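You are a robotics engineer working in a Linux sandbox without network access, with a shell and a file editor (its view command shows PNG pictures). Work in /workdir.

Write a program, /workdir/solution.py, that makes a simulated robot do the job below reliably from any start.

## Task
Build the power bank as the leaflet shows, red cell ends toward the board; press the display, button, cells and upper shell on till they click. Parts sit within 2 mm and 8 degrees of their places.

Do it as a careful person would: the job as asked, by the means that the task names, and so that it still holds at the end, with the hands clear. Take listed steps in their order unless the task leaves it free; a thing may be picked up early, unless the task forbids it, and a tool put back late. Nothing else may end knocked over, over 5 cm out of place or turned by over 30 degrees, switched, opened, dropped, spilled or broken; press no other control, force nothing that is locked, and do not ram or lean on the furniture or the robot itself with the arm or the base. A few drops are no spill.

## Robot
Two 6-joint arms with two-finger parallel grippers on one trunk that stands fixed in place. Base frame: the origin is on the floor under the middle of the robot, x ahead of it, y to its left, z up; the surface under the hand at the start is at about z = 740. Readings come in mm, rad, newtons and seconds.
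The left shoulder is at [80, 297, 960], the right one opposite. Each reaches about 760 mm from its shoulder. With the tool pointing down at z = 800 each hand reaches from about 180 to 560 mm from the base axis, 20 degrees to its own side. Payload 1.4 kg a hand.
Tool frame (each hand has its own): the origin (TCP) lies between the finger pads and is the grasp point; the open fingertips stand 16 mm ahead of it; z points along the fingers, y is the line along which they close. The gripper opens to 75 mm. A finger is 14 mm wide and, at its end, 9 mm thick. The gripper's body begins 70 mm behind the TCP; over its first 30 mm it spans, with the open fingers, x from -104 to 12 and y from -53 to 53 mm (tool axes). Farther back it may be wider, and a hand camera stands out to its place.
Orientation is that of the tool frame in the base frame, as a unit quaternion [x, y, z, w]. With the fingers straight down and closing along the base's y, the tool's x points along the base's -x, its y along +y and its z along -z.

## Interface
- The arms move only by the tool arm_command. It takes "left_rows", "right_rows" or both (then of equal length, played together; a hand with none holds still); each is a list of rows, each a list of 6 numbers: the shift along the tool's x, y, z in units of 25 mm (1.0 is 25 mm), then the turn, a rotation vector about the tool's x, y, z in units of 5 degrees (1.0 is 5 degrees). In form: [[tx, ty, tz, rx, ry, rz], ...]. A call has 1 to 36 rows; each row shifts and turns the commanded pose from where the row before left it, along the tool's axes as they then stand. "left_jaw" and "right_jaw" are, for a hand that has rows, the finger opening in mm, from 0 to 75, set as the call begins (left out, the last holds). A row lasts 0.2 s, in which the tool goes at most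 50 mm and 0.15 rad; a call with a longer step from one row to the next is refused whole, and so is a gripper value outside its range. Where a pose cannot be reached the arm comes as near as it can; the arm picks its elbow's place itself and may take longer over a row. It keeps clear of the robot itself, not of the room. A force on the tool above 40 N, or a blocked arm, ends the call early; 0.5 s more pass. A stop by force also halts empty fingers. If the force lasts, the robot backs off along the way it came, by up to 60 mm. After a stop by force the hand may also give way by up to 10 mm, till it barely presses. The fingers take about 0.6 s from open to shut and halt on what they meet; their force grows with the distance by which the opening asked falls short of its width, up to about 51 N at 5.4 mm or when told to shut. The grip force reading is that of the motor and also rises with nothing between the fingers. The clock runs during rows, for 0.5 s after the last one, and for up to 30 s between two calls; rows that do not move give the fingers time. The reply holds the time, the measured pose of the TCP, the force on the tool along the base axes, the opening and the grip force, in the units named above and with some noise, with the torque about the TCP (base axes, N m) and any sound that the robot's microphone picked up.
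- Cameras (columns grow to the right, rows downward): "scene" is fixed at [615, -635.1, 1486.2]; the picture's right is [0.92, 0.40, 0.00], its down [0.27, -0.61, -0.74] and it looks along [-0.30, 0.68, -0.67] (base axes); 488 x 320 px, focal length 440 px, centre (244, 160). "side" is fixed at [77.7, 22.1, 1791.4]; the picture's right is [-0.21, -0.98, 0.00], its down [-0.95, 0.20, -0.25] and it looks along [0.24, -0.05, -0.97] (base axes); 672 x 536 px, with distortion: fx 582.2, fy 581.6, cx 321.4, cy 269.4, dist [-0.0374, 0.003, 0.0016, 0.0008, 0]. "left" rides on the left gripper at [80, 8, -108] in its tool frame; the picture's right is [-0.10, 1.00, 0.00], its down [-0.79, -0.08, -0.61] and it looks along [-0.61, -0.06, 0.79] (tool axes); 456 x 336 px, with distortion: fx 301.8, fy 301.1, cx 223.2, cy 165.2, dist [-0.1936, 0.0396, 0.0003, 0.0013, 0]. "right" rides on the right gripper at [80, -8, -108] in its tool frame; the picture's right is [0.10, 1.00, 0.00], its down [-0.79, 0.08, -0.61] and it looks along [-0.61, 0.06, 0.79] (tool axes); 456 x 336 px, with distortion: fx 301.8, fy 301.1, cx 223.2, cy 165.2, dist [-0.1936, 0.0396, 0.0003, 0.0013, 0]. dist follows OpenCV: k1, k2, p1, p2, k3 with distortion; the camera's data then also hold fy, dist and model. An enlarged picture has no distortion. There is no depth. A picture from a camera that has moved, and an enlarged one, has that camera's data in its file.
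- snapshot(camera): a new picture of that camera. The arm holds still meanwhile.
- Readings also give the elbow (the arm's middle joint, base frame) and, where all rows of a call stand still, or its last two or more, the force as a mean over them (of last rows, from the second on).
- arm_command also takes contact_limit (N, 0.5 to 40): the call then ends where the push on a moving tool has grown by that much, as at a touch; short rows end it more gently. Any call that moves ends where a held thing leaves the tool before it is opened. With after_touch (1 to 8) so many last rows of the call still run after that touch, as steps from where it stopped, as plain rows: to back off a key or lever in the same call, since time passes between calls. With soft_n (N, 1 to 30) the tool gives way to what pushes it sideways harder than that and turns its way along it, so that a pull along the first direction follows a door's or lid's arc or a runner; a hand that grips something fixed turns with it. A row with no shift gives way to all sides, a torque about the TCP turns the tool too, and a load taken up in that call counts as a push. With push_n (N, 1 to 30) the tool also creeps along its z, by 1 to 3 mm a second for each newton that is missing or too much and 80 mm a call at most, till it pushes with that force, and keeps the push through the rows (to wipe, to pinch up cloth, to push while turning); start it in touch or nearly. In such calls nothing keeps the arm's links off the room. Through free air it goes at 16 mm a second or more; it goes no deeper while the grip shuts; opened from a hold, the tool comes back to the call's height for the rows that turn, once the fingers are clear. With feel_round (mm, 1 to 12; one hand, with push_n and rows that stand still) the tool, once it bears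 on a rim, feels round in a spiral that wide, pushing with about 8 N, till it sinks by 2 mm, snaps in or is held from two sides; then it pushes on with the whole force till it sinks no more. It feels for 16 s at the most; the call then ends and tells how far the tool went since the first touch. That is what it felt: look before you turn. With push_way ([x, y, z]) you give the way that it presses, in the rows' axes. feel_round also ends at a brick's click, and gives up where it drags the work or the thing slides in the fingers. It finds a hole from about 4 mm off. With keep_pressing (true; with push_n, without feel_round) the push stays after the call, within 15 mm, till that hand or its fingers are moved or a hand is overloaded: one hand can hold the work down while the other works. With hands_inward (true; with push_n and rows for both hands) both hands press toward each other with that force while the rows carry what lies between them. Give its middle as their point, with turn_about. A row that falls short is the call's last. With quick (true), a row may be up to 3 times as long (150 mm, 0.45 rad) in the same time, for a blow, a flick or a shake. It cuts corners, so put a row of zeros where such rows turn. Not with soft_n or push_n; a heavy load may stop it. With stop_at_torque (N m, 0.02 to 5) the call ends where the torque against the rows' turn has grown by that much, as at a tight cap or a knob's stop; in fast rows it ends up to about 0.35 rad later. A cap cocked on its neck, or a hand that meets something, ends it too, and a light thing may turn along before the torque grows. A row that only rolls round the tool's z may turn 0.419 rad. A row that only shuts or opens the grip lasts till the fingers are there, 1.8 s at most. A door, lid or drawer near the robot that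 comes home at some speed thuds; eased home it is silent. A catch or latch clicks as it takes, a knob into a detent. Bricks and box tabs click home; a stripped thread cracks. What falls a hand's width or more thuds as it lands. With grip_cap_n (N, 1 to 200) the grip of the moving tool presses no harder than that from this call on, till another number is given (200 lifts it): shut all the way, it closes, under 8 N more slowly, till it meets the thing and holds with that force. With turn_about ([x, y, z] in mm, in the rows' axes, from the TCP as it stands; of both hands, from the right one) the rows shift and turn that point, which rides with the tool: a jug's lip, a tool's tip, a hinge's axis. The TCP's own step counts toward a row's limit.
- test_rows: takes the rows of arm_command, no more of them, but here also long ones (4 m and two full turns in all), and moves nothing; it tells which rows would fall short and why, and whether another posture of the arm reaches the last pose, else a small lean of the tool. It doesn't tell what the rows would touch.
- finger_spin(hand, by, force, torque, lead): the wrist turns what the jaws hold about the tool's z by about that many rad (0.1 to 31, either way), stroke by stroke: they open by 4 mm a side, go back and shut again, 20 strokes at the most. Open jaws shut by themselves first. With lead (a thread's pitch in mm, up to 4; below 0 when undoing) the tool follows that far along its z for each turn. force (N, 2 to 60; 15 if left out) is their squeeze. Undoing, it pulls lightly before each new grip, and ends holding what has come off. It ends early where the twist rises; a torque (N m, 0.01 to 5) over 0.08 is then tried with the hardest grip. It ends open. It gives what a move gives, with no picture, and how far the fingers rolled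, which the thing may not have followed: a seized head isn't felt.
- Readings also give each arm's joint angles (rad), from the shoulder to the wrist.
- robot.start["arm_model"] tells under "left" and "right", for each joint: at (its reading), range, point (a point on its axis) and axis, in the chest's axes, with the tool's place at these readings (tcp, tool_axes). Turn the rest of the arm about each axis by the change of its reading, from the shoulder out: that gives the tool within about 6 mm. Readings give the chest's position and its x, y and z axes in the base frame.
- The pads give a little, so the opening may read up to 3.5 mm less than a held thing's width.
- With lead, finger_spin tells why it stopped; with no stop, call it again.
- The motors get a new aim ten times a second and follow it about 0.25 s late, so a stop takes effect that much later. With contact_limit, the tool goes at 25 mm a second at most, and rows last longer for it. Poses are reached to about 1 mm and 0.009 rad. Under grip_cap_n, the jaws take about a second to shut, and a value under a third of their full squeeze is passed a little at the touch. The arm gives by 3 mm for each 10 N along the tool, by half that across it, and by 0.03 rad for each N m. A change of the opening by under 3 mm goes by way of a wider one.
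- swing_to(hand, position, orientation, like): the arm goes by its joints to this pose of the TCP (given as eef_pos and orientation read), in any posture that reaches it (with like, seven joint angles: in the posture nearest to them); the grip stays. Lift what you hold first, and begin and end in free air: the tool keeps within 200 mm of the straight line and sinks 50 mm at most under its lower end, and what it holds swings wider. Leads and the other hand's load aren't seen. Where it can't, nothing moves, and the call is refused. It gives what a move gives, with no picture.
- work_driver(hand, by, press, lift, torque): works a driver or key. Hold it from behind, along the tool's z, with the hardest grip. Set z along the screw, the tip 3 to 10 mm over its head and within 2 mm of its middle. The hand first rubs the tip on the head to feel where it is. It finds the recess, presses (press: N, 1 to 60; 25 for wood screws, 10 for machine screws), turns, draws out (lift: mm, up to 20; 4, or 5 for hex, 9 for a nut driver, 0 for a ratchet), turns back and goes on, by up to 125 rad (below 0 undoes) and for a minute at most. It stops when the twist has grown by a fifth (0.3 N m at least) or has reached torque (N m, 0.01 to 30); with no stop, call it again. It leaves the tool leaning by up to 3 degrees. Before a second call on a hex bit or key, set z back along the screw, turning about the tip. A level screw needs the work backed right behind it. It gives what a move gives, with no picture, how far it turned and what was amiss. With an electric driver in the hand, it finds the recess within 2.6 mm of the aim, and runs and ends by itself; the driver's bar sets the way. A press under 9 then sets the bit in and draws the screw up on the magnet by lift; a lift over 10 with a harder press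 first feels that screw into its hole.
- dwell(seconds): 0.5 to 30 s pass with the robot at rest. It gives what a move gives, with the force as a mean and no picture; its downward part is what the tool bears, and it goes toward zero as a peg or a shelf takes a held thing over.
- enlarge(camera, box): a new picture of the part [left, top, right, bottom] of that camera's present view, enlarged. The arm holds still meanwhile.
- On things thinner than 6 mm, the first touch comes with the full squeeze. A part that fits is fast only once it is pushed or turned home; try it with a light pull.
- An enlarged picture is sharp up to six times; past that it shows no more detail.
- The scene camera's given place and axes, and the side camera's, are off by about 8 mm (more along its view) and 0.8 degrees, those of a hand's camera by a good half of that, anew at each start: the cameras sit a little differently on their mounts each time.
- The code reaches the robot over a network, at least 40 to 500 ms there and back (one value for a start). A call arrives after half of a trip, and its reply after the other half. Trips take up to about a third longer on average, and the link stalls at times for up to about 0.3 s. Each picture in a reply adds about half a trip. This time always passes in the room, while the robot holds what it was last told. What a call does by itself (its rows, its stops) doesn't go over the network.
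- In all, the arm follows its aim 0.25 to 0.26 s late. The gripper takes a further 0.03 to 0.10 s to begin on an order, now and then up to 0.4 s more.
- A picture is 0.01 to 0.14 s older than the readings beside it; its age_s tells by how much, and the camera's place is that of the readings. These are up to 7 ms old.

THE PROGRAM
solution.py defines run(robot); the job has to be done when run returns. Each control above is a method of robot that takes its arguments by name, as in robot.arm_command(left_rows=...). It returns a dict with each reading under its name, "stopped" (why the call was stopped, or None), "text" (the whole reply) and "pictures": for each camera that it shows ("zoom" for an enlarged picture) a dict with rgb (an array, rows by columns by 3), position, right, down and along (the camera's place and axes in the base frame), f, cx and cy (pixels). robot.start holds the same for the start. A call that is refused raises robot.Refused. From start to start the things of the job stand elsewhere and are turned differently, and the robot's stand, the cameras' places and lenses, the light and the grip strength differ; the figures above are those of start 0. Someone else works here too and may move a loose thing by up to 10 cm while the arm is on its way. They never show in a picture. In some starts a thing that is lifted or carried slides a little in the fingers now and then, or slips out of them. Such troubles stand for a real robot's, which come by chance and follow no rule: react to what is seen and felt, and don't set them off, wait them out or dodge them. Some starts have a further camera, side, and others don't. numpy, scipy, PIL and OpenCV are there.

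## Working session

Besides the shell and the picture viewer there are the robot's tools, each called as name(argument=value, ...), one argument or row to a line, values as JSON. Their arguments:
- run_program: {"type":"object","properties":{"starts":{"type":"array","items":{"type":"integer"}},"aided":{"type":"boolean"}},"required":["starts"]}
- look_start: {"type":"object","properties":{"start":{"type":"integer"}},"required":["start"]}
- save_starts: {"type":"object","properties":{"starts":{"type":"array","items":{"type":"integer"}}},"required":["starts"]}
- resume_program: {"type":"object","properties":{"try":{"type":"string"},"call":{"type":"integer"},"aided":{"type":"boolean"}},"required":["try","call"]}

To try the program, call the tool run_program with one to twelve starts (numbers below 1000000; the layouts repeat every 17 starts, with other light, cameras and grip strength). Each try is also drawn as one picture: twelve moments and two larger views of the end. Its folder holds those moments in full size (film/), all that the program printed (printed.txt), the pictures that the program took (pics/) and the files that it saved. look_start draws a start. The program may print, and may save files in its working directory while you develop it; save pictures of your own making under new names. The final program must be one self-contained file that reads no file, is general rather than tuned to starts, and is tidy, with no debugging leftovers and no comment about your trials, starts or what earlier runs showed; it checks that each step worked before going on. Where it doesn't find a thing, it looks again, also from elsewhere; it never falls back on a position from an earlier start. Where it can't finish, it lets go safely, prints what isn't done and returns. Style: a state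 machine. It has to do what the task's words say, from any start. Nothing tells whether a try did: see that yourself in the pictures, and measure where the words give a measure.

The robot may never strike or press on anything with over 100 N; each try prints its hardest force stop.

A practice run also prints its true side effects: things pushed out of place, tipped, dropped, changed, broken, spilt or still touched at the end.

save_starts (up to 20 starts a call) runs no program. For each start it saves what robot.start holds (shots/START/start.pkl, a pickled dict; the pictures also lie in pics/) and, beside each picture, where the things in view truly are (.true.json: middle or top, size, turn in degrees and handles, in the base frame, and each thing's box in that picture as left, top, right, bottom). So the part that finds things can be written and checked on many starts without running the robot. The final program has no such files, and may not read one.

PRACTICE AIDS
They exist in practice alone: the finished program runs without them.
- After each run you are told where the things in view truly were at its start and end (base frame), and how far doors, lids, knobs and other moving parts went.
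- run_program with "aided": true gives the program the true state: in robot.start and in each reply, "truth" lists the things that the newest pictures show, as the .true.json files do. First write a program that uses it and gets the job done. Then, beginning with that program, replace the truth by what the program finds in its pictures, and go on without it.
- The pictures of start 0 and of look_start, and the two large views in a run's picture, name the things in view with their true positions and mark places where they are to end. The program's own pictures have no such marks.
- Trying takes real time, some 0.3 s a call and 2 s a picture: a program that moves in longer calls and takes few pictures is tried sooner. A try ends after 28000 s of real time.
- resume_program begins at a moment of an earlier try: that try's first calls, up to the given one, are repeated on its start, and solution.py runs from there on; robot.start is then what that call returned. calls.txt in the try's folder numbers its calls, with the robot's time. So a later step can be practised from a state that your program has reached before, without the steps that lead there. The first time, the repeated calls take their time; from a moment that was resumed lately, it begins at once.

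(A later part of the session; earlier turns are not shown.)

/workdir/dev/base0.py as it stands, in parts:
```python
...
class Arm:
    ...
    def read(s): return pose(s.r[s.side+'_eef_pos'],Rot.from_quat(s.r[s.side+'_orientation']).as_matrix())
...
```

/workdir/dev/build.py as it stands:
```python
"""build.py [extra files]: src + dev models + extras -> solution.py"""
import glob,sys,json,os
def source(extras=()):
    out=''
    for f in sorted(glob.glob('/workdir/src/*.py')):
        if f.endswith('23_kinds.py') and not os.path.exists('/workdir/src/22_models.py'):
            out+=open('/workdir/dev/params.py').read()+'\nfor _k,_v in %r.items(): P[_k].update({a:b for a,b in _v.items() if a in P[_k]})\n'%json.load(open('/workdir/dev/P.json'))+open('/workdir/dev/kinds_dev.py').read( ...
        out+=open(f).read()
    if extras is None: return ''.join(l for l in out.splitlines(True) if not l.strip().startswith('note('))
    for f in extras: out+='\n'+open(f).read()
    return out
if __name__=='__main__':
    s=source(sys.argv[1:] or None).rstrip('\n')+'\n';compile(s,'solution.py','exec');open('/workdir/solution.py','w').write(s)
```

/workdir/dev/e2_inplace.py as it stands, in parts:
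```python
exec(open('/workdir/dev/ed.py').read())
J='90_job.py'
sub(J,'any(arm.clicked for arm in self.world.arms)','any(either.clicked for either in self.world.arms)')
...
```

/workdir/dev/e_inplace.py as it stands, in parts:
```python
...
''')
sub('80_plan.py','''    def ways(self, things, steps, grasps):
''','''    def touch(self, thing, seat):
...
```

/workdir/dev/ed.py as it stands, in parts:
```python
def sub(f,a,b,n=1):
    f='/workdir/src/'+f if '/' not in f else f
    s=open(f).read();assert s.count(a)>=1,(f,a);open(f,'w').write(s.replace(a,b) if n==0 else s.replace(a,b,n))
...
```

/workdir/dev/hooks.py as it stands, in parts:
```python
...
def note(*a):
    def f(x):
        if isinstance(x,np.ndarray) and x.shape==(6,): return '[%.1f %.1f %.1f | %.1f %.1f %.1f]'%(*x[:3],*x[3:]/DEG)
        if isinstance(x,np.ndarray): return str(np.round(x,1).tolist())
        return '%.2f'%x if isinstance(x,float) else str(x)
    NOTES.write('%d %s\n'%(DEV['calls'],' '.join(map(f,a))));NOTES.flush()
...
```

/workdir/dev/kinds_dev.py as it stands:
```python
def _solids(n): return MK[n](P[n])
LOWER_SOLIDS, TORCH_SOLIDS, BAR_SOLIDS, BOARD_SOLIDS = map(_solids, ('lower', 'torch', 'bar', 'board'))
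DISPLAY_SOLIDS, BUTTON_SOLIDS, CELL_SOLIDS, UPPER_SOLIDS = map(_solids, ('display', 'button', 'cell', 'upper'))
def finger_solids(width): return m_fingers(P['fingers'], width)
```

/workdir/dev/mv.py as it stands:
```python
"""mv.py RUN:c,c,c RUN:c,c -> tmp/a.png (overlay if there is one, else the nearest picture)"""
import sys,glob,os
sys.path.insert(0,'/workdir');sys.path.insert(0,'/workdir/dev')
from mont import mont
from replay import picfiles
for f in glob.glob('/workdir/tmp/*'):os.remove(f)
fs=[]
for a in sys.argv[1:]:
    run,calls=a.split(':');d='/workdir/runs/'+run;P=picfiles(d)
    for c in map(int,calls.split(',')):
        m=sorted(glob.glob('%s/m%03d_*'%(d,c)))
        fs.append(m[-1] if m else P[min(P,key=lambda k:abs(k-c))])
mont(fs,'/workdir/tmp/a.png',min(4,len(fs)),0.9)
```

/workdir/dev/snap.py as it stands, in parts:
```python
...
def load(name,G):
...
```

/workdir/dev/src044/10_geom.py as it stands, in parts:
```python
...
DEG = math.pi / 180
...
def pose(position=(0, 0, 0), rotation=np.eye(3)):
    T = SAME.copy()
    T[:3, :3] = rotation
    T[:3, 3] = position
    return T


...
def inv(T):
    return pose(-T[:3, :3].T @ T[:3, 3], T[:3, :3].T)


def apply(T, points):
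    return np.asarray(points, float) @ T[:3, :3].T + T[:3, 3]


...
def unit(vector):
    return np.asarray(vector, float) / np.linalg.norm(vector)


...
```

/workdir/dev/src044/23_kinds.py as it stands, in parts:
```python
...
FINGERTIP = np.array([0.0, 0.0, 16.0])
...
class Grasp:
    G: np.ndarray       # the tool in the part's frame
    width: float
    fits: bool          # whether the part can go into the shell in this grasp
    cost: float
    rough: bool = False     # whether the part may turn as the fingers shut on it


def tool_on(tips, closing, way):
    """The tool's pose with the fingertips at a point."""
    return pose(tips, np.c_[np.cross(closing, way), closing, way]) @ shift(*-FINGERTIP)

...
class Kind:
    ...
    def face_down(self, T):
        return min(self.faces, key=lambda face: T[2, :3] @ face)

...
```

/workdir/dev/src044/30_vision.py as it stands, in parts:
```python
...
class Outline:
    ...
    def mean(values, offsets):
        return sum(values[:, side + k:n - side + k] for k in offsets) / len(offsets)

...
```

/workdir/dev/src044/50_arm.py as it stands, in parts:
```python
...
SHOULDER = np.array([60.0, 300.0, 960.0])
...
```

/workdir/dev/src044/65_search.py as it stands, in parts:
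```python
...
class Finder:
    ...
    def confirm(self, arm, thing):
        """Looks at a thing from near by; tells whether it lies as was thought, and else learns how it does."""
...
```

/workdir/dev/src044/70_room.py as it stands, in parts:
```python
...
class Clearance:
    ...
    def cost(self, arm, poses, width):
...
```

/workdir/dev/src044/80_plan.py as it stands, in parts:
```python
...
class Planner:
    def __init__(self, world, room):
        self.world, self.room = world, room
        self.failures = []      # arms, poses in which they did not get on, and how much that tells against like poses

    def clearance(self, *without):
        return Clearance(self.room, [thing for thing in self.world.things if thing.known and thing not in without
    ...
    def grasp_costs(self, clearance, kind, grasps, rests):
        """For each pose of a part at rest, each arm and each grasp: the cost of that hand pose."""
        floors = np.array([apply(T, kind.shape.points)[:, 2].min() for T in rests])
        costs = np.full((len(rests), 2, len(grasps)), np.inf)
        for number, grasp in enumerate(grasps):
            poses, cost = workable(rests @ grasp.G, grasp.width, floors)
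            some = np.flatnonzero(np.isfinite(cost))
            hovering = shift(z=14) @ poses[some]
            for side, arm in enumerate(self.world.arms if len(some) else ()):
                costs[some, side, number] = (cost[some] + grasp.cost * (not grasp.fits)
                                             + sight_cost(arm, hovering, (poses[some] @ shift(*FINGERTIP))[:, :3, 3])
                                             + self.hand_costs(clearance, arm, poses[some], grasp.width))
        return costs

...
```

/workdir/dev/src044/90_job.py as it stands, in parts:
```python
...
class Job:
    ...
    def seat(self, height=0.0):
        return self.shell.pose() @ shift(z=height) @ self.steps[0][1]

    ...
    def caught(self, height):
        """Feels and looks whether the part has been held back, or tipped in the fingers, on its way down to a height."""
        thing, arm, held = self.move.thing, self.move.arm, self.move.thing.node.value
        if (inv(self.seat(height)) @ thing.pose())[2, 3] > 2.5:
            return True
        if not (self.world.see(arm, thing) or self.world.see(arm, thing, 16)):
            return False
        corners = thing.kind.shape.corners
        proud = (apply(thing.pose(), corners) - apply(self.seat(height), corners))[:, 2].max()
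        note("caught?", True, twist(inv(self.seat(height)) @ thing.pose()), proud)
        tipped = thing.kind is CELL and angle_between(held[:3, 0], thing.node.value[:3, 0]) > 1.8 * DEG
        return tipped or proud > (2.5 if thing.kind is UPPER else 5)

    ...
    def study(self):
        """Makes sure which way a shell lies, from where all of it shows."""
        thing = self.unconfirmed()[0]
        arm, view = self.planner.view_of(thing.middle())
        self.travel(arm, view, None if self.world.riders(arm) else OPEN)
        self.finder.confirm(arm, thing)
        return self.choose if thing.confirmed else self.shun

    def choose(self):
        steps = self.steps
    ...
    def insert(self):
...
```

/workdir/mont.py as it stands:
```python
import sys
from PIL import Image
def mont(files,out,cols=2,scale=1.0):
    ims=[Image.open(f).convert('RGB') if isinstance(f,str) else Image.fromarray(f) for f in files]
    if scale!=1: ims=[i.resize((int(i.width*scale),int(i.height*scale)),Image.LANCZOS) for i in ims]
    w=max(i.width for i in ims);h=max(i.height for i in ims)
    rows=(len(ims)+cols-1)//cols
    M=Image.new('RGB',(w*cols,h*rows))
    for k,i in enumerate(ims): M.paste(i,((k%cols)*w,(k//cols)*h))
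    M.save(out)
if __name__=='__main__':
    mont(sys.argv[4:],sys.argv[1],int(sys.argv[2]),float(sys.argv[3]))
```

```bash
cd /workdir; python3 - <<'E'
exec(open('dev/ed.py').read())
sub('90_job.py','''        """Feels and looks whether the part has been held back, or tipped in the fingers, on its way down to a height."""
        thing, arm, held = self.move.thing, self.move.arm, self.move.thing.node.value
        if (inv(self.seat(height)) @ thing.pose())[2, 3] > 2.5:
            return True
''','''        """Feels and looks whether the part has been held back, led aside or tipped on its way down to a height."""
        thing, arm, held = self.move.thing, self.move.arm, self.move.thing.node.value
        x, y, z = (inv(self.seat(height)) @ thing.pose())[:3, 3]
        if z > 2.5 or math.hypot(x, y) > 6:
            return True
''')
sub('90_job.py','''        self.finder.confirm(arm, thing)
        note("set aside"''','''        self.finder.confirm(arm, thing)
        if thing.kind.face_down(thing.pose()) is not thing.kind.face_down(place):
            self.planner.topples[self.move.grasp.manner()] += 1
        note("set aside"''')
sub('23_kinds.py','''    rough: bool = False     # whether the part may turn as the fingers shut on it
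''','''    rough: bool = False     # whether the part may turn as the fingers shut on it

    def manner(self):
        """What it shares with the grasps that are alike but for a turn about the part's upright axis."""
        return self.width, *self.G[2].round(2)
''')
sub('80_plan.py','''        self.failures = []      # arms, poses in which they did not get on, and how much that tells against like poses
''','''        self.failures = []          # arms, poses in which they did not get on, and how much that tells against like poses
        self.topples = Counter()    # for each manner of grasp, how often a part fell over when set down in it
''')
sub('80_plan.py','''                costs[some, side, number] = (cost[some] + grasp.cost * (not grasp.fits)
''','''                costs[some, side, number] = (cost[some] + grasp.cost * (not grasp.fits) + 2 * self.topples[grasp.manner()]
''')
E
cat src/65_search.py | sed -n 150,266p; python3 dev/build.py dev/hooks.py
```

```text
def ground_under(picture, shape, T, others):
    """What a thing rests on, judged by the colours about its foot."""
    rim = outline_of(apply(T, shape.corners), 8)
    away = rim - rim.mean(0)
    rim += 4 * away / np.linalg.norm(away, axis=1, keepdims=True)
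    pixels = picture.project(np.c_[rim, np.full(len(rim), BENCH_TOP)])
    _, colours, owner, _ = picture.render([(shape, T), *others], pixels)
    free = picture.holds(pixels) & (owner != 0) & (colours != UNKNOWN)
    bench, mat = (picture.suits(colour, pixels[free]) for colour in (BENCH, MAT))
    bench, mat = (((a > b) & (a > 0.005)).sum() / (free.sum() + 0.1) for a, b in ((bench, mat), (mat, bench)))
    if bench + mat < 0.6:
        return Ground(5, 6, 0.25)
    return Ground() if mat < 0.03 and bench > 0.8 else Ground(MAT_THICKNESS * mat / (bench + mat), 1.3, 0.05)


class Finder:
    def __init__(self, world):
        self.world = world
        self.misses = []    # kinds and places at which a thing was looked for closely, in vain
        self.leads = []     # kinds and places that are worth a closer look, each with its promise

    def adopt(self, arm, thing, picture, match):
        ground = ground_under(picture, self.world.whole_shape(thing), match.fit.T, self.world.scene(arm, thing))
        thing.put(match.fit.T)
        thing.confirmed = False
        self.world.take_in(arm, thing, picture, match.fit)
        thing.rest(ground)

    def match(self, arm, thing, picture, point):
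        """The best match near a point. A thing that has been lost may have fallen, and lie in any way."""
        shape, others = self.world.whole_shape(thing), self.world.scene(arm, thing)
        match = recognise(picture, thing.kind, shape, point, others)
        if self.was_lost(thing.kind) and match.likeness > 0.1 and match.rank() < 1.25:
            tumbled = recognise(picture, thing.kind, shape, point, others, True)
            match = tumbled if tumbled.rank() > match.rank() + 0.08 else match
        return match

    def was_lost(self, kind):
        return any(lost is kind for lost, _ in self.misses)

    def examine(self, arm, thing, point):
        """Looks closely at a point, and takes a thing to lie there if it surely shows."""
        shape = self.world.whole_shape(thing)
        for _ in range(2):
            picture = arm.picture([point + 8 * Z], 1.2 * shape.reach + 12)
            match = self.match(arm, thing, picture, point)
            middle = apply(match.fit.T, shape.middle)
            if match.likeness < 0.3 or picture.holds(picture.project(apply(match.fit.T, shape.points))).all():
                break
            point = np.r_[middle[:2], point[2]]
        misses = sum(kind is thing.kind and np.linalg.norm(middle - place) < 12 for kind, place in self.misses)
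        if match.sure() and misses < 4:
            self.adopt(arm, thing, picture, match)
        elif match.likeness > 0.35 and match.fit.support > 0.4 and not misses:
            self.leads.append((match.rank(), thing.kind, middle))

    def best_leads(self, kinds):
        """Takes the few most promising places for these kinds off the list."""
        places = []
        for _, kind, place in sorted(self.leads, key=lambda lead: -lead[0]):
            if kind in kinds and all(np.linalg.norm(place - other) > 50 for other in places):
                places.append(place)
        self.leads = [lead for lead in self.leads if lead[1] not in kinds]
        return places[:3]

    def in_view(self, arm, thing, picture):
        corners = apply(thing.pose(), thing.kind.shape.corners)
        hidden = picture.render(robot_shapes(arm), picture.project(corners))[2] >= 0
        return (np.abs(arm.pixels(corners) - 0.5) < 0.48).all() and not hidden.any()

    def spot(self, arm, picture):
        """Goes through a wide picture: measures the loose things known to be in it, and seeks the missing ones."""
        for kind in KINDS:
            for thing in self.world.loose(kind):
                picture.eye = arm.eye()
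                if thing.known and thing.carrier is None and self.in_view(arm, thing, picture):
                    thing.known = self.world.see(arm, thing)
        for kind in KINDS:
            tried, shell = [], self.world.shell
            upon = (LOWER.shape, shell.pose()) if shell.known and self.was_lost(kind) else None
            while missing := [thing for thing in self.world.loose(kind) if not thing.known]:
                picture.eye = arm.eye()
                points = [point for point in patches(picture, kind, self.world.scene(arm), upon)
                          if all(np.linalg.norm(point - old) > 0.6 * kind.shape.reach for old in tried)]
                if not points or len(tried) >= 5 + kind.number:
                    break
                tried.append(points[0])
                self.examine(arm, missing[0], points[0])

    def confirm(self, arm, thing):
        """Looks at a thing from near by; tells whether it lies as was thought, and else learns how it does."""
        shape, point = self.world.whole_shape(thing), np.r_[thing.middle()[:2], max(thing.points()[:, 2].min(), BENCH_TOP)]
        picture = arm.picture(thing.points(), 14)
        seen = self.world.measure(arm, thing, picture, 10)
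        match = self.match(arm, thing, picture, point)
        before = likeness(picture, thing.kind, shape, thing.pose(), self.world.scene(arm, thing))[0]
        if match.sure() and (not seen or match.likeness > before + 0.06 and match.in_view > 0.95):
            self.adopt(arm, thing, picture, match)
            return False
        if not seen:
            self.lose(arm, thing)
        agrees = np.abs(apply(match.fit.T, shape.corners) - apply(thing.pose(), shape.corners)).max() < 15
        thing.confirmed |= bool(seen and agrees and match.sure() and match.in_view > 0.9)
        return seen

    def forget(self, thing):
        self.misses.append((thing.kind, thing.middle()))
        thing.hand_to(None)
        thing.known = False

    def lose(self, arm, thing):
        """Notes that a thing is not where it was, and looks round for it."""
        self.leads.append((1.0, thing.kind, np.r_[thing.middle()[:2], BENCH_TOP]))
        self.forget(thing)
        self.spot(arm, arm.picture())
```

run_program(
  starts=[245,194,262,279,250,251,252,253],
)

```text
start 245: the program ran to its end; ended at 1833 s after 820 calls; force stops 0; side effects: none; picture: runs/046_start245/film.png
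truly, at the start (base frame, mm): white lower shell middle [465.0, 50.0, 747.0], turned 136.0 degrees; black contact bar middle [347.0, -94.0, 748.0], turned -102.0 degrees; yellow torch module middle [321.0, -12.0, 748.0], turned 81.0 degrees; green charger board middle [383.0, 15.0, 744.0], turned -40.0 degrees; blue charge display middle [383.0, -263.0, 750.0], turned 126.0 degrees; red button cap middle [349.0, -393.0, 748.0], turned -60.0 degrees; purple cell middle [566.0, 40.0, 751.0], turned 119.0 degrees; purple cell middle [285.0, -176.0, 749.0], turned -12.0 degrees; purple cell middle [500.0, -141.0, 752.0], turned -65.0 degrees; purple cell middle [698.0, 142.0, 749.0], turned -49.0 degrees; grey upper shell middle [555.0, 165.0, 748.0], turned 43.0 degrees; red banana plug middle [213.0, -394.0, 745.0], turned -135.0 degrees; red test lead middle [113.0, -340.0, 743.0]; red banana plug middle [168.0, -440.0, 745.0], turned -135.0 degrees
truly, at the end (base frame, mm): white lower shell middle [468.0, 50.0, 747.0], turned 136.0 degrees; black contact bar middle [474.0, 44.0, 750.0], turned -44.0 degrees; yellow torch module middle [529.0, -10.0, 751.0], turned 136.0 degrees; green charger board middle [414.0, 104.0, 749.0], turned 135.0 degrees; blue charge display middle [424.0, 104.0, 754.0], turned -44.0 degrees; red button cap middle [410.0, 89.0, 757.0], turned 66.0 degrees; purple cell middle [508.0, 27.0, 752.0], turned 136.0 degrees; purple cell middle [456.0, 77.0, 752.0], turned 135.0 degrees; purple cell middle [492.0, 11.0, 752.0], turned 136.0 degrees; purple cell middle [441.0, 61.0, 752.0], turned 136.0 degrees; grey upper shell middle [468.0, 50.0, 755.0], turned 136.0 degrees; red banana plug middle [213.0, -394.0, 745.0], turned -135.0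 degrees
Interrupted: the right arm was stopped: stopped in row 13 (right hand): the held thing left the tool; the commanded pose is now the measured one
The power bank is built.

start 194: the program ran to its end; ended at 1921 s after 785 calls; force stops 0; side effects: none; picture: runs/046_start194/film.png
truly, at the start (base frame, mm): white lower shell middle [465.0, 50.0, 747.0], turned 136.0 degrees; black contact bar middle [347.0, -94.0, 748.0], turned -102.0 degrees; yellow torch module middle [321.0, -12.0, 748.0], turned 81.0 degrees; green charger board middle [383.0, 15.0, 744.0], turned -40.0 degrees; blue charge display middle [383.0, -263.0, 750.0], turned 126.0 degrees; red button cap middle [349.0, -393.0, 748.0], turned -60.0 degrees; purple cell middle [566.0, 40.0, 751.0], turned 119.0 degrees; purple cell middle [285.0, -176.0, 749.0], turned -12.0 degrees; purple cell middle [500.0, -141.0, 752.0], turned -65.0 degrees; purple cell middle [698.0, 142.0, 749.0], turned -49.0 degrees; grey upper shell middle [555.0, 165.0, 748.0], turned 43.0 degrees; red banana plug middle [213.0, -394.0, 745.0], turned -135.0 degrees; red test lead middle [113.0, -340.0, 743.0]; red banana plug middle [168.0, -440.0, 745.0], turned -135.0 degrees
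truly, at the end (base frame, mm): white lower shell middle [469.0, 51.0, 747.0], turned 137.0 degrees; black contact bar middle [476.0, 45.0, 750.0], turned -44.0 degrees; yellow torch module middle [531.0, -7.0, 751.0], turned 137.0 degrees; green charger board middle [414.0, 104.0, 749.0], turned 137.0 degrees; blue charge display middle [424.0, 104.0, 754.0], turned -43.0 degrees; red button cap middle [410.0, 89.0, 757.0], turned 62.0 degrees; purple cell middle [510.0, 29.0, 752.0], turned 137.0 degrees; purple cell middle [457.0, 78.0, 752.0], turned 137.0 degrees; purple cell middle [494.0, 12.0, 752.0], turned 137.0 degrees; purple cell middle [442.0, 62.0, 752.0], turned 137.0 degrees; grey upper shell middle [469.0, 51.0, 755.0], turned 137.0 degrees; red banana plug middle [213.0, -394.0, 745.0], turned -135.0 degrees
The power bank is built.

start 262: the program ran to its end; ended at 2421 s after 1048 calls; force stops 0; side effects: none; picture: runs/046_start262/film.png
truly, at the start (base frame, mm): white lower shell middle [465.0, 50.0, 747.0], turned 136.0 degrees; black contact bar middle [347.0, -94.0, 748.0], turned -102.0 degrees; yellow torch module middle [321.0, -12.0, 748.0], turned 81.0 degrees; green charger board middle [383.0, 15.0, 744.0], turned -40.0 degrees; blue charge display middle [383.0, -263.0, 750.0], turned 126.0 degrees; red button cap middle [349.0, -393.0, 748.0], turned -60.0 degrees; purple cell middle [566.0, 40.0, 751.0], turned 119.0 degrees; purple cell middle [285.0, -176.0, 749.0], turned -12.0 degrees; purple cell middle [500.0, -141.0, 752.0], turned -65.0 degrees; purple cell middle [698.0, 142.0, 749.0], turned -49.0 degrees; grey upper shell middle [555.0, 165.0, 748.0], turned 43.0 degrees; red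 banana plug middle [213.0, -394.0, 745.0], turned -135.0 degrees; red test lead middle [113.0, -340.0, 743.0]; red banana plug middle [168.0, -440.0, 745.0], turned -135.0 degrees
truly, at the end (base frame, mm): white lower shell middle [462.0, 58.0, 747.0], turned 135.0 degrees; yellow torch module middle [523.0, -2.0, 751.0], turned 135.0 degrees; green charger board middle [407.0, 112.0, 749.0], turned 135.0 degrees; blue charge display middle [417.0, 112.0, 754.0], turned -45.0 degrees; red button cap middle [403.0, 98.0, 757.0], turned 59.0 degrees; purple cell middle [502.0, 34.0, 752.0], turned 135.0 degrees; purple cell middle [486.0, 18.0, 752.0], turned 135.0 degrees; purple cell middle [435.0, 69.0, 752.0], turned 135.0 degrees; grey upper shell middle [462.0, 58.0, 755.0], turned 135.0 degrees; red banana plug middle [213.0, -394.0, 745.0], turned -135.0 degrees
Interrupted: the left arm was stopped: stopped in row 19 (left hand): the held thing left the tool; the commanded pose is now the measured one
The power bank is built.

start 279: the program ran to its end; ended at 1746 s after 861 calls; force stops 0; side effects: none; picture: runs/046_start279/film.png
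truly, at the start (base frame, mm): white lower shell middle [465.0, 50.0, 747.0], turned 136.0 degrees; black contact bar middle [347.0, -94.0, 748.0], turned -102.0 degrees; yellow torch module middle [321.0, -12.0, 748.0], turned 81.0 degrees; green charger board middle [383.0, 15.0, 744.0], turned -40.0 degrees; blue charge display middle [383.0, -263.0, 750.0], turned 126.0 degrees; red button cap middle [349.0, -393.0, 748.0], turned -60.0 degrees; purple cell middle [566.0, 40.0, 751.0], turned 119.0 degrees; purple cell middle [285.0, -176.0, 749.0], turned -12.0 degrees; purple cell middle [500.0, -141.0, 752.0], turned -65.0 degrees; purple cell middle [698.0, 142.0, 749.0], turned -49.0 degrees; grey upper shell middle [555.0, 165.0, 748.0], turned 43.0 degrees; red banana plug middle [213.0, -394.0, 745.0], turned -135.0 degrees; red test lead middle [113.0, -340.0, 743.0]; red banana plug middle [168.0, -440.0, 745.0], turned -135.0 degrees; leaflet middle [759.0, -259.0, 873.0], turned -148.0 degrees; black banana plug middle [121.0, -486.0, 745.0], turned -135.0 degrees
truly, at the end (base frame, mm): white lower shell middle [468.0, 53.0, 747.0], turned 135.0 degrees; black contact bar middle [475.0, 46.0, 750.0], turned -45.0 degrees; yellow torch module middle [528.0, -7.0, 751.0], turned 135.0 degrees; green charger board middle [414.0, 108.0, 749.0], turned 135.0 degrees; blue charge display middle [424.0, 108.0, 754.0], turned -45.0 degrees; red button cap middle [410.0, 93.0, 757.0], turned 85.0 degrees; purple cell middle [508.0, 29.0, 752.0], turned 135.0 degrees; purple cell middle [457.0, 80.0, 752.0], turned 135.0 degrees; purple cell middle [492.0, 13.0, 752.0], turned 135.0 degrees; purple cell middle [441.0, 64.0, 752.0], turned 135.0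 degrees; grey upper shell middle [468.0, 53.0, 755.0], turned 135.0 degrees; red banana plug middle [213.0, -394.0, 745.0], turned -135.0 degrees
The power bank is built.

start 250: the program ran to its end; ended at 1686 s after 695 calls; force stops 0; side effects: none; picture: runs/046_start250/film.png
truly, at the start (base frame, mm): white lower shell middle [295.0, -72.0, 747.0], turned -94.0 degrees; black contact bar middle [446.0, 87.0, 748.0], turned 125.0 degrees; yellow torch module middle [493.0, 111.0, 748.0], turned 20.0 degrees; green charger board middle [317.0, -237.0, 744.0], turned -103.0 degrees; blue charge display middle [394.0, -321.0, 747.0], turned -167.0 degrees; red button cap middle [593.0, 26.0, 751.0], turned 90.0 degrees; purple cell middle [499.0, -112.0, 752.0], turned 122.0 degrees; purple cell middle [600.0, -72.0, 752.0], turned -11.0 degrees; purple cell middle [492.0, 211.0, 749.0], turned 13.0 degrees; purple cell middle [565.0, -147.0, 749.0], turned 49.0 degrees; grey upper shell middle [614.0, 190.0, 748.0], turned -143.0 degrees; red banana plug middle [213.0, -324.0, 745.0], turned -135.0 degrees; red test lead middle [113.0, -269.0, 743.0]; red banana plug middle [168.0, -369.0, 745.0], turned -135.0 degrees
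truly, at the end (base frame, mm): white lower shell middle [291.0, -70.0, 747.0], turned -94.0 degrees; black contact bar middle [292.0, -60.0, 750.0], turned 86.0 degrees; yellow torch module middle [297.0, 16.0, 751.0], turned -94.0 degrees; green charger board middle [286.0, -146.0, 749.0], turned -93.0 degrees; blue charge display middle [279.0, -138.0, 754.0], turned -93.0 degrees; red button cap middle [299.0, -139.0, 757.0], turned -164.0 degrees; purple cell middle [305.0, -25.0, 752.0], turned -94.0 degrees; purple cell middle [279.0, -96.0, 752.0], turned -94.0 degrees; purple cell middle [283.0, -24.0, 752.0], turned -94.0 degrees; purple cell middle [301.0, -97.0, 752.0], turned -94.0 degrees; grey upper shell middle [291.0, -70.0, 755.0], turned -94.0 degrees; red banana plug middle [213.0, -324.0, 745.0], turned -135.0 degrees; red banana plug middle [168.0, -369.0, 745.0], turned -135.0 degrees
The power bank is built.

start 251: the program ran to its end; ended at 1913 s after 954 calls; force stops 0; side effects: none; picture: runs/046_start251/film.png
truly, at the start (base frame, mm): white lower shell middle [328.0, -134.0, 747.0], turned -136.0 degrees; black contact bar middle [263.0, -94.0, 748.0], turned 160.0 degrees; yellow torch module middle [478.0, -199.0, 751.0], turned 49.0 degrees; green charger board middle [225.0, -345.0, 744.0], turned -104.0 degrees; blue charge display middle [450.0, -160.0, 750.0], turned -73.0 degrees; red button cap middle [589.0, -104.0, 751.0], turned 24.0 degrees; purple cell middle [508.0, -27.0, 751.0], turned 172.0 degrees; purple cell middle [202.0, -213.0, 749.0], turned -127.0 degrees; purple cell middle [383.0, 34.0, 749.0], turned 139.0 degrees; purple cell middle [288.0, -220.0, 749.0], turned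 44.0 degrees; grey upper shell middle [581.0, 121.0, 748.0], turned 14.0 degrees; leaflet middle [593.0, -398.0, 873.0], turned -150.0 degrees; red banana plug middle [142.0, -465.0, 745.0], turned -135.0 degrees; red test lead middle [42.0, -410.0, 743.0]
truly, at the end (base frame, mm): white lower shell middle [338.0, -97.0, 747.0], turned -167.0 degrees; black contact bar middle [347.0, -94.0, 750.0], turned -167.0 degrees; yellow torch module middle [421.0, -77.0, 751.0], turned -167.0 degrees; green charger board middle [263.0, -114.0, 749.0], turned -166.0 degrees; blue charge display middle [268.0, -105.0, 754.0], turned -166.0 degrees; red button cap middle [273.0, -125.0, 757.0], turned 28.0 degrees; purple cell middle [384.0, -97.0, 752.0], turned -167.0 degrees; purple cell middle [314.0, -114.0, 752.0], turned -167.0 degrees; purple cell middle [379.0, -76.0, 752.0], turned -167.0 degrees; purple cell middle [309.0, -92.0, 752.0], turned -167.0 degrees; grey upper shell middle [338.0, -97.0, 755.0], turned -167.0 degrees
Interrupted: the right arm was stopped: out of reach
The power bank is built.

start 252: the program ran to its end; ended at 1337 s after 649 calls; force stops 0; side effects: none; picture: runs/046_start252/film.png
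truly, at the start (base frame, mm): white lower shell middle [277.0, 0.0, 747.0], turned -75.0 degrees; black contact bar middle [464.0, -266.0, 748.0], turned 173.0 degrees; yellow torch module middle [327.0, -134.0, 748.0], turned -68.0 degrees; green charger board middle [457.0, -31.0, 747.0], turned -139.0 degrees; blue charge display middle [324.0, -251.0, 747.0], turned 149.0 degrees; red button cap middle [470.0, 275.0, 748.0], turned -52.0 degrees; purple cell middle [511.0, 177.0, 752.0], turned 91.0 degrees; purple cell middle [462.0, -115.0, 752.0], turned 168.0 degrees; purple cell middle [535.0, 235.0, 752.0], turned -2.0 degrees; purple cell middle [414.0, 327.0, 749.0], turned 106.0 degrees; grey upper shell middle [306.0, 238.0, 748.0], turned 67.0 degrees; red banana plug middle [429.0, -378.0, 745.0], turned -90.0 degrees; red test lead middle [320.0, -410.0, 743.0]; leaflet middle [691.0, 32.0, 873.0], turned -90.0 degrees
truly, at the end (base frame, mm): white lower shell middle [271.0, 9.0, 747.0], turned -75.0 degrees; black contact bar middle [268.0, 17.0, 750.0], turned -75.0 degrees; yellow torch module middle [249.0, 91.0, 751.0], turned -75.0 degrees; green charger board middle [290.0, -65.0, 749.0], turned -75.0 degrees; blue charge display middle [282.0, -60.0, 754.0], turned -75.0 degrees; red button cap middle [301.0, -55.0, 757.0], turned -121.0 degrees; purple cell middle [249.0, 49.0, 752.0], turned -75.0 degrees; purple cell middle [270.0, 55.0, 752.0], turned -75.0 degrees; purple cell middle [289.0, -14.0, 752.0], turned -75.0 degrees; purple cell middle [267.0, -20.0, 752.0], turned -75.0 degrees; grey upper shell middle [271.0, 9.0, 755.0], turned -75.0 degrees; red test lead middle [320.0, -410.0, 743.0]; red banana plug middle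 [429.0, -378.0, 745.0], turned -90.0 degrees
Interrupted: the left arm was stopped: stopped in row 11 (left hand): the held thing left the tool; the commanded pose is now the measured one
The power bank is built.

start 253: the program ran to its end; ended at 1646 s after 741 calls; force stops 0; side effects: none; picture: runs/046_start253/film.png
truly, at the start (base frame, mm): white lower shell middle [491.0, 150.0, 747.0], turned 85.0 degrees; black contact bar middle [704.0, -41.0, 750.0], turned -45.0 degrees; yellow torch module middle [489.0, 2.0, 748.0], turned -134.0 degrees; green charger board middle [606.0, 48.0, 747.0], turned -80.0 degrees; blue charge display middle [595.0, 142.0, 750.0], turned 130.0 degrees; red button cap middle [639.0, 110.0, 751.0], turned -109.0 degrees; purple cell middle [547.0, 432.0, 749.0], turned -97.0 degrees; purple cell middle [503.0, -78.0, 749.0], turned -13.0 degrees; purple cell middle [393.0, 276.0, 749.0], turned 41.0 degrees; purple cell middle [409.0, 191.0, 749.0], turned 74.0 degrees; grey upper shell middle [412.0, 424.0, 748.0], turned 118.0 degrees; red test lead middle [470.0, -310.0, 743.0]; red banana plug middle [579.0, -342.0, 745.0], turned -90.0 degrees; black banana plug middle [580.0, -408.0, 745.0], turned -90.0 degrees; red banana plug middle [579.0, -278.0, 745.0], turned -90.0 degrees
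truly, at the end (base frame, mm): white lower shell middle [497.0, 151.0, 747.0], turned 85.0 degrees; black contact bar middle [497.0, 142.0, 750.0], turned -95.0 degrees; yellow torch module middle [489.0, 66.0, 751.0], turned 84.0 degrees; green charger board middle [504.0, 227.0, 749.0], turned 85.0 degrees; blue charge display middle [511.0, 220.0, 754.0], turned 83.0 degrees; red button cap middle [491.0, 221.0, 757.0], turned 159.0 degrees; purple cell middle [510.0, 177.0, 752.0], turned 85.0 degrees; purple cell middle [488.0, 179.0, 752.0], turned 85.0 degrees; purple cell middle [504.0, 105.0, 752.0], turned 85.0 degrees; purple cell middle [482.0, 107.0, 752.0], turned 85.0 degrees; grey upper shell middle [497.0, 151.0, 755.0], turned 85.0 degrees
The power bank is built.
```

```bash
cd /workdir; for s in 262 245 194 279 251; do python3 dev/s.py 046_start$s | cut -c1-220; done
```

```text
== 046_start262 (left hand): the held thing left the tool; the commanded pose is now the measured one | The power bank is built.
98 torc L11 7: a2 g(0,-2,1) a6 D2(-7.2,1.3) a6 D3(-4.3,-1.5) a8 D5(-3.9,-0.7) a5 D4(-8.4,-2.1) a3 <stopped in row 19 (left hand): the held thing left the tool;> 
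199 torc L101~ 21: a1 g(1,0,-1) aside 
229 torc R100~ 15: a3 g(-1,-3,-2) aside 
266 torc R4 7: a4 g(-1,-1,-0) a7 D-1(0.4,-1.6) c-1 I=0.49 
310 cont L2 5: a2 g(1,0,1) a5 D-1(0.4,0.3) c-1 I=0.18 
350 boar L0~ 6: a3 g(-0,1,2) aside 
381 boar L1 2: a1 g(-0,-2,0) a2 D-1(0.5,1.1) c-1 I=0.67 
410 disp R1~ 6: a2 g(-2,-1,0) aside 
445 disp L1 2: a2 g(-3,1,-0) a5 D1(0.7,0.8) ! P-2 I=0.76 
487 butt R6~ 6: a2 g(-4,-2,-0) aside 
517 butt L1 2: a1 g(-1,-2,3) a6 D-0(0.3,0.1) P-1 c-1 I=0.43 a4 ! F1 I=1.06 
578 cell L5 8: a2 g(1,-1,-1) a8 D-0(-2.9,0.6) c-0 I=0.87 a3 ! F0 I=0.60 
632 cell R0~ 9: a2 g(0,-0,0) aside 
666 cell L3 5: a1 g(-0,0,-0) aside 
702 cell L3 6: a1 g(2,-0,2) aside 
726 cell L3 7: a1 g(0,-2,-1) a4 D-2(-0.9,-0.2) c-1 I=1.48 a2 ! F2 I=0.58 
769 cell R8~ 6: a4 g(-2,0,-1) aside 
806 cell L1 2: a2 g(-3,-1,0) a3 D2(0.3,-1.4) c4 a4 D0(-2.6,-1.2) c0 I=0.34 a3 ! F1 I=0.45 
865 cell Lr~ 11: a2 g(1,4,1) aside 
894 cell L1 2: a2 g(-1,2,3) aside 
925 cell L1 3: a3 g(-2,-3,0) a5 D-0(0.2,-1.4) c-0 I=1.66 a1 ! F1 I=0.59 
980 uppe L4~ 9: a1 g(1,1,1) aside 
1009 uppe L3 5: a1 g(1,-1,-0) a5 D1(-0.7,-0.5) ! P-0 I=5.45
== 046_start245 right hand): the held thing left the tool; the commanded pose is now the measured one | The power bank is built.
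96 torc L11 7: a3 g(-2,5,2) a6 D-1(-1.6,1.8) c-1 I=0.16 
137 cont L2 5: a1 g(2,-0,-1) aside 
175 cont L1 2: a2 g(2,4,3) a2 D-1(-0.2,-0.7) c-2 I=0.65 
205 boar R0~ 6: a4 g(-1,2,-0) aside 
239 boar L1 2: a1 g(-2,-0,-1) a1 D0(-1.3,-0.3) c1 I=0.81 
269 disp R1~ 6: a2 g(-2,-2,1) aside 
301 disp L1 2: a2 g(3,1,1) a1 D-1(1.0,0.6) ! P-2 I=1.18 
332 butt R6~ 6: a2 g(-1,-0,2) aside 
365 butt L0 2: a1 g(-1,0,0) a2 D-0(0.1,0.7) ! P-2 I=0.22 
400 cell L5 9: a5 g(4,-2,4) aside 
436 cell L5 8: a2 g(1,2,1) a3 D-0(-3.0,-1.6) c0 I=1.09 a2 ! F0 I=0.51 
479 cell R0~ 11: a2 g(2,1,0) <stopped in row 13 (right hand): the held thing left the tool> 
505 cell R0~ 11: a1 g(-0,-1,2) aside 
535 cell L5 7: a1 g(2,-0,-1) a5 D1(-1.5,1.9) c1 I=1.39 a2 ! F2 I=0.66 
584 cell R8~ 8: a2 g(-1,1,-0) aside 
618 cell L1 3: a2 g(1,-1,-0) a4 D-0(-1.2,0.4) c0 I=1.07 a1 ! F2 I=0.83 
666 cell Lr~ 12: a2 g(0,2,2) aside 
695 cell L1 3: a3 g(-0,-0,-0) a5 D0(-2.3,-1.0) c1 I=0.56 a2 ! F1 I=0.81 
750 uppe L4~ 9: a3 g(-1,-2,-0) aside 
782 uppe L3 5: a2 g(0,1,4) a4 ! D-1(0.9,-0.8) P-1 I=3.41
== 046_start194 The power bank is built.
98 torc L11 7: a2 g(0,-1,0) a3 D0(-0.3,-0.4) c0 I=0.33 
130 cont L2 5: a2 g(-1,-1,1) a5 D0(0.6,-0.4) c0 I=0.25 
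169 boar R0~ 6: a2 g(-1,3,2) aside 
200 boar L1 2: a2 g(-2,-1,1) a5 D1(0.6,0.9) c1 I=0.54 
240 disp R1~ 6: a1 g(-3,-2,0) aside 
271 disp L1 2: a1 g(2,0,1) a3 D-0(-0.0,-1.7) ! P-1 I=1.16 
306 butt R6~ 6: a3 g(-1,0,1) aside 
340 butt L1 2: a2 g(-0,2,0) a3 D-0(-1.3,0.2) ! P-1 I=1.07 
377 cell L5 9: a4 g(-0,-1,1) a6 D-1(-1.0,1.4) c-1 I=0.95 a1 ! F2 I=0.68 
431 cell R0~ 11: a1 g(-1,3,-0) aside 
465 cell L5 7: a2 g(1,-2,-1) a3 D-0(-1.8,0.2) c-0 I=1.35 a3 ! F-0 I=0.40 
510 cell R8~ 8: a4 g(-5,2,-1) aside 
550 cell L1 3: a1 g(1,-1,0) a6 D-1(-3.4,-2.4) c-1 I=1.17 a3 ! F1 I=0.52 
606 cell Lr~ 12: a3 g(-1,2,-0) aside 
636 cell L1 3: a2 g(1,1,2) a4 D0(-0.5,0.0) c0 I=0.54 a1 ! F1 I=0.60 
684 uppe L4~ 9: a1 g(0,2,2) aside 
712 uppe L3 5: a1 g(0,2,0) aside 
737 uppe L3 6: a1 g(0,-2,1) a9 D0(-1.0,-1.7) ! P-1 I=1.70
== 046_start279 The power bank is built.
126 torc L11 7: a2 g(-1,0,2) a7 D2(-4.6,-0.5) c2 I=0.46 
170 cont L2 5: a1 g(-0,1,1) a4 D-1(-1.1,-0.6) c-1 I=0.29 
205 boar R0~ 6: a4 g(0,-2,1) aside 
240 boar L1 2: a2 g(-4,-1,0) a2 D-0(-1.5,0.8) c-0 I=1.04 
277 disp R1~ 6: a2 g(1,1,2) aside 
313 disp L1 2: a2 g(-0,1,-0) a9 D-0(0.5,0.1) ! P-2 I=0.74 
361 butt R6~ 6: a2 g(-2,0,2) aside 
395 butt L1 2: a1 g(1,2,1) a2 D-1(0.2,0.1) ! P-2 I=0.96 
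428 cell L5 9: a1 g(5,-0,1) a7 D-0(-0.2,0.2) c-0 I=0.99 a1 ! F2 I=1.04 
481 cell R1~ 11: a2 g(-1,-1,1) aside 
513 cell L5 7: a3 g(-2,-3,1) aside 
547 cell L5 8: a2 g(4,2,2) aside 
575 cell L5 9: a1 g(1,2,1) a5 D-1(-2.2,-1.1) c-0 I=0.60 a1 ! F2 I=0.65 
621 cell R8~ 8: a3 g(-0,-0,-0) aside 
659 cell L1 4: a2 g(-1,-0,1) a4 D-2(-0.1,-0.7) c-1 I=0.60 a6 ! F1 I=0.44 
711 cell Lr~ 12: a1 g(1,-0,-0) aside 
736 cell L1 3: a3 g(0,0,1) a3 D-1(0.1,1.7) c-1 I=1.39 a1 ! F-0 I=0.63 
783 uppe L4~ 9: a5 g(-0,-3,-1) aside 
819 uppe L3 5: a2 g(0,1,1) a5 D1(-0.2,-0.7) ! P-1 I=1.21
== 046_start251 Interrupted: the right arm was stopped: out of reach | The power bank is built.
152 torc R0 2: a1 g(-1,0,1) a3 D0(0.2,-0.5) c0 I=0.47 
183 cont R0 2: a1 g(0,0,1) aside 
214 cont R1 2: a1 g(-2,1,1) a4 D-1(-0.7,0.5) c-1 I=0.66 
247 boar R1 11: a2 g(-2,-4,1) a4 D1(-0.1,-0.1) c1 I=0.43 
281 disp R1 3: a2 g(-0,-1,1) a6 D-0(-0.8,0.4) ! P-2 I=0.34 
321 butt R11~ 7: a3 g(0,-1,1) aside 
354 butt R1 3: a3 g(0,-2,1) a1 ?but ?but ?but ?but a1 ?but ?but ?but ?but ?but aside 
409 butt R1 4: a2 g(-0,3,-0) a1 ?but a1 ?but a1 D1(-1.5,-0.3) ! P-1 I=0.59 
445 cell R1 2: a2 g(-2,-1,2) a5 D1(-2.0,0.0) c1 I=1.32 a2 ! F1 I=0.60 
492 cell R3 6: a2 g(2,-2,1) a10 D-0(-1.4,1.5) c-0 I=0.79 a2 ! F-0 I=1.56 
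549 cell R54~ 11: a2 g(-1,-0,1) aside 
578 cell R1 2: a2 g(-0,2,0) a8 D1(-0.9,-0.4) c1 I=1.03 a3 ! F0 I=0.75 
630 cell R101~ 15: a1 <None ["right hand out of reach, approached as far as the arm> 
639 cell Rr~ 18: a1 g(2,0,-3) 
653 cell Rr~ 21: a2 g(3,-0,-6) 
668 lowe R1~ 8: 
672 lowe R1~ 8: a2 g(-3,0,-0) aside 
701 cell R51~ 12: a1 g(-1,0,-1) aside 
736 cell R1 2: a2 g(1,1,0) a3 aside 
778 cell L0 2: a1 g(0,-0,-1) a2 aside 
819 cell R1 3: a4 g(-4,2,-0) a2 D-0(0.2,0.5) c-0 I=1.51 a2 ! F-0 I=0.71 
876 uppe L50~ 7: a2 g(-1,0,-0) aside 
906 uppe R1 2: a2 g(-3,0,0) a6 D1(-0.5,-0.5) ! P-0 I=2.71
```

```bash
cd /workdir; ls runs/046_start262/m9[5-9]* runs/046_start262/m10[0-9][0-9]_* | xargs -n1 basename | tr '\n' ' '; python3 dev/mv.py 046_start262:980,1027,1029,1047
```

```text
m1009_368_upp.jpg m1009_369_upp.jpg m1013_370_upp.jpg m1013_371_upp.jpg m1015_372_upp.jpg m1021_373_upp.jpg m1025_374_low.jpg m1027_375_upp.jpg m1027_376_low.jpg m1029_377_upp.jpg m1029_378_low.jpg m1031_379_upp.jpg m1033_380_upp.jpg m1035_381_upp.jpg m1045_382_upp.jpg m951_349_cel.jpg m951_350_low.jpg m953_351_cel.jpg m953_352_low.jpg m955_353_cel.jpg m955_354_low.jpg m957_355_cel.jpg m957_356_low.jpg m961_357_cel.jpg m965_358_low.jpg m965_359_cel.jpg m976_360_low.jpg m976_361_cel.jpg m980_362_upp.jpg m984_363_upp.jpg m984_364_upp.jpg m986_365_upp.jpg m993_366_upp.jpg m998_367_upp.jpg 
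```

```bash
cd /workdir; rm -f tmp/*; python3 - <<'E'
import sys
sys.path.insert(0,'/workdir')
from mont import mont
d='runs/046_start262/'
mont([d+f for f in ('m957_356_low.jpg','m976_360_low.jpg','m1025_374_low.jpg','m1045_382_upp.jpg')],'tmp/a.png',4,0.9)
E
```

```text
(no output)
```

View /workdir/tmp/a.png

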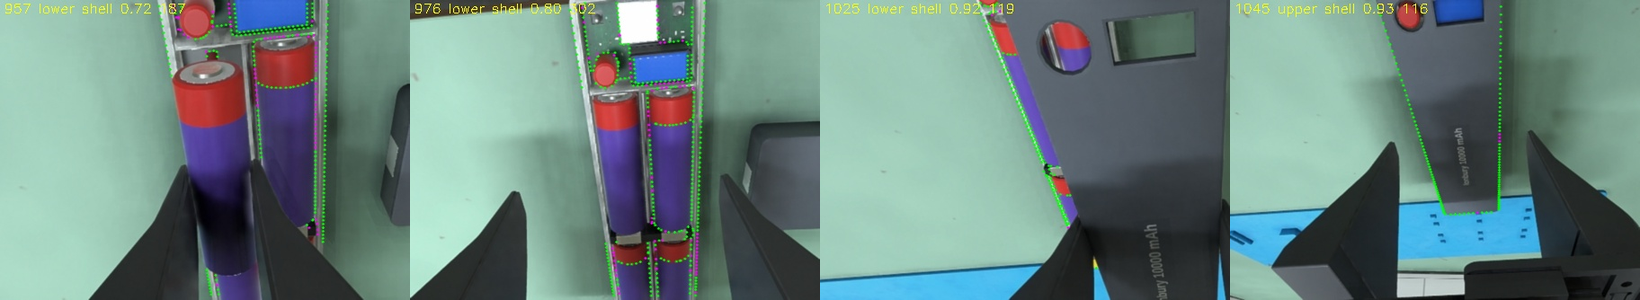

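```bash
cd /workdir; cat > tmp/t.py <<'E'
import sys,pickle,numpy as np,glob,re
sys.path.insert(0,'/workdir/dev')
import build
exec(build.source(None))
rows=[]
for d in sorted(glob.glob('runs/03[679]_start*')+glob.glob('runs/04[056]_start*')):
    try: L=open(d+'/notes.txt').read().splitlines();start,rep=pickle.load(open(d+'/replies.pkl','rb'))
    except: continue
    for l in L:
        w=l.split()
        if len(w)<2: continue
        if w[1]=='MOVE': side=w[-4];kind=w[2];g=w[-3]
        if w[1]=='align': a=int(w[0])
        if w[1] in('down','at'):
            b=int(w[0]);sign=1 if side=='left' else -1
            R=[r for n,k,r in rep[:a] if n=='arm_command'][-1:]+[r for n,k,r in rep[a:b] if n=='arm_command' and k.get(side+'_jaw') is None]
            if len(R)<2: continue
            P=[pose(r[side+'_eef_pos'],Rotation.from_quat(r[side+'_orientation']).as_matrix()) for r in R];tips=np.array([apply(p,FINGERTIP) for p in P])
            out=unit((tips[0]-SHOULDER*(1,sign,1))*(1,1,0));tan=np.cross(Z,out);D=tips-tips[0]
            rows.append((w[1]=='down',R[0][side+'_joint angles'][3],np.arctan2(-P[0][2,0],-P[0][2,2])/DEG,D[1]@out,D[1]@tan,D[1][2],D[-1]@out,D[-1]@tan,len(R)-1))
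A=np.array(rows,float);print(len(A))
for down in (1,0):
  print('insert' if down else 'grip')
  for lo,hi in ((0,1.0),(1.0,1.15),(1.15,1.3),(1.3,1.5),(1.5,1.7),(1.7,1.9),(1.9,2.2),(2.2,3)):
    B=A[(A[:,0]==down)&(A[:,1]>=lo)&(A[:,1]<hi)]
    if len(B): print('  elbow %.2f-%.2f n=%3d lean %4.0f | first out %5.1f+-%.1f tan %5.1f+-%.1f z %5.1f | last out %5.1f+-%.1f tan %5.1f+-%.1f steps %.1f'%(lo,hi,len(B),B[:,2].mean(),B[:,3].mean(),B[:,3].std(),B[:,4].mean(),B[:,4].std(),B[:,5].mean(),B[:,6].mean(),B[:,6].std(),B[:,7].mean(),B[:,7].std(),B[:,8].mean()))
E
python3 tmp/t.py
```

```text
1569
insert
  elbow 0.00-1.00 n=  1 lean   17 | first out  -0.2+-0.0 tan   1.3+-0.0 z -11.7 | last out   0.5+-0.0 tan   1.5+-0.0 steps 2.0
  elbow 1.00-1.15 n= 59 lean    4 | first out   0.7+-1.4 tan  -0.2+-1.1 z -12.8 | last out   1.0+-1.4 tan  -0.1+-1.2 steps 2.4
  elbow 1.15-1.30 n= 96 lean    6 | first out   0.5+-1.4 tan  -0.0+-1.1 z -13.5 | last out   1.2+-1.9 tan  -0.1+-1.1 steps 2.7
  elbow 1.30-1.50 n=135 lean    6 | first out   0.5+-1.4 tan  -0.0+-1.0 z -13.4 | last out   0.7+-1.6 tan  -0.0+-1.2 steps 2.5
  elbow 1.50-1.70 n= 84 lean    1 | first out   0.4+-1.3 tan  -0.2+-1.1 z -14.2 | last out   0.5+-1.5 tan  -0.0+-1.1 steps 2.6
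  elbow 1.70-1.90 n= 79 lean    1 | first out   0.2+-1.4 tan  -0.0+-1.0 z -13.4 | last out   0.5+-1.5 tan  -0.0+-1.0 steps 2.3
  elbow 1.90-2.20 n=103 lean    3 | first out   0.3+-1.3 tan   0.0+-1.0 z -13.2 | last out   0.6+-1.6 tan  -0.1+-1.0 steps 2.2
  elbow 2.20-3.00 n= 29 lean    1 | first out   0.2+-1.2 tan  -0.3+-1.0 z -11.6 | last out   0.1+-1.4 tan  -0.2+-0.7 steps 2.2
grip
  elbow 0.00-1.00 n= 16 lean   48 | first out  -0.1+-2.0 tan  -0.4+-0.8 z -19.4 | last out   0.4+-1.9 tan  -0.5+-1.1 steps 1.8
  elbow 1.00-1.15 n= 89 lean   23 | first out   0.5+-1.6 tan   0.0+-1.0 z -17.6 | last out   0.6+-1.8 tan  -0.0+-1.1 steps 1.9
  elbow 1.15-1.30 n=161 lean   11 | first out   0.5+-1.9 tan   0.2+-1.1 z -15.4 | last out   0.5+-2.2 tan   0.1+-1.1 steps 2.1
  elbow 1.30-1.50 n=203 lean   10 | first out   0.6+-1.8 tan   0.0+-1.1 z -14.4 | last out   0.8+-1.8 tan   0.1+-1.2 steps 2.1
  elbow 1.50-1.70 n=105 lean    3 | first out   0.9+-1.7 tan  -0.3+-1.1 z -13.8 | last out   0.7+-1.7 tan  -0.2+-1.0 steps 2.0
  elbow 1.70-1.90 n=134 lean    4 | first out   0.6+-1.6 tan  -0.0+-1.2 z -14.4 | last out   0.6+-1.8 tan   0.0+-1.1 steps 1.9
  elbow 1.90-2.20 n=180 lean    2 | first out   1.0+-1.9 tan   0.1+-1.1 z -15.7 | last out   1.1+-2.2 tan   0.2+-1.1 steps 2.1
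  elbow 2.20-3.00 n= 95 lean    2 | first out   1.0+-1.9 tan   0.2+-1.1 z -14.9 | last out   1.2+-2.0 tan   0.2+-1.1 steps 1.9
```

```bash
cd /workdir; cat > tmp/t.py <<'E'
import glob,re,collections,numpy as np
st=collections.defaultdict(lambda:collections.Counter())
for d in sorted(glob.glob('runs/03[2-9]_start*')+glob.glob('runs/04[056]_start*')):
    try: L=open(d+'/notes.txt').read().splitlines()
    except: continue
    key=None
    for l in L:
        w=l.split()
        if len(w)<2: continue
        if w[1]=='MOVE': key=(w[2],int(w[-3])//2*2) if w[-2]=='True' else None;first=True;ins=False
        if not key: continue
        if w[1]=='down':
            st[key]['downs']+=1
            if first: st[key]['moves']+=1;first=False;st[key]['L%d'%(int(d.split('start')[1])%17)]+=1
        if w[1]=='INSPECT' and not ins:
            ins=True;e=float(re.findall(r'-?\d+\.\d+|inf',l)[0]);st[key]['ok' if e<5 or w[-1]=='True' else 'bad']+=1
for k,v in sorted(st.items()): print(k,'moves',v['moves'],'downs',v['downs'],'ok',v['ok'],'bad',v['bad'],[a for a in v if a[0]=='L'] if v['moves']<12 else '')
E
python3 tmp/t.py
```

```text
('board', 0) moves 53 downs 57 ok 53 bad 0 
('board', 2) moves 13 downs 18 ok 13 bad 0 
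('button', 0) moves 63 downs 69 ok 63 bad 0 
('button', 2) moves 3 downs 3 ok 3 bad 0 ['L10', 'L5']
('cell', 0) moves 214 downs 222 ok 214 bad 0 
('cell', 2) moves 37 downs 41 ok 37 bad 0 
('cell', 4) moves 13 downs 13 ok 13 bad 0 
('contact', 0) moves 28 downs 28 ok 28 bad 0 
('contact', 2) moves 6 downs 7 ok 6 bad 0 ['L7']
('contact', 6) moves 32 downs 32 ok 32 bad 0 
('contact', 8) moves 1 downs 1 ok 1 bad 0 ['L8']
('display', 0) moves 32 downs 32 ok 32 bad 0 
('display', 6) moves 28 downs 28 ok 28 bad 0 
('display', 8) moves 6 downs 6 ok 6 bad 0 ['L2', 'L3', 'L9']
('torch', 0) moves 21 downs 21 ok 21 bad 0 
('torch', 4) moves 3 downs 4 ok 3 bad 0 ['L7']
('torch', 6) moves 33 downs 33 ok 33 bad 0 
('torch', 8) moves 6 downs 6 ok 6 bad 0 ['L2', 'L12']
('torch', 10) moves 8 downs 11 ok 5 bad 2 ['L7']
('upper', 0) moves 55 downs 57 ok 54 bad 1 
('upper', 2) moves 16 downs 17 ok 12 bad 4 
```

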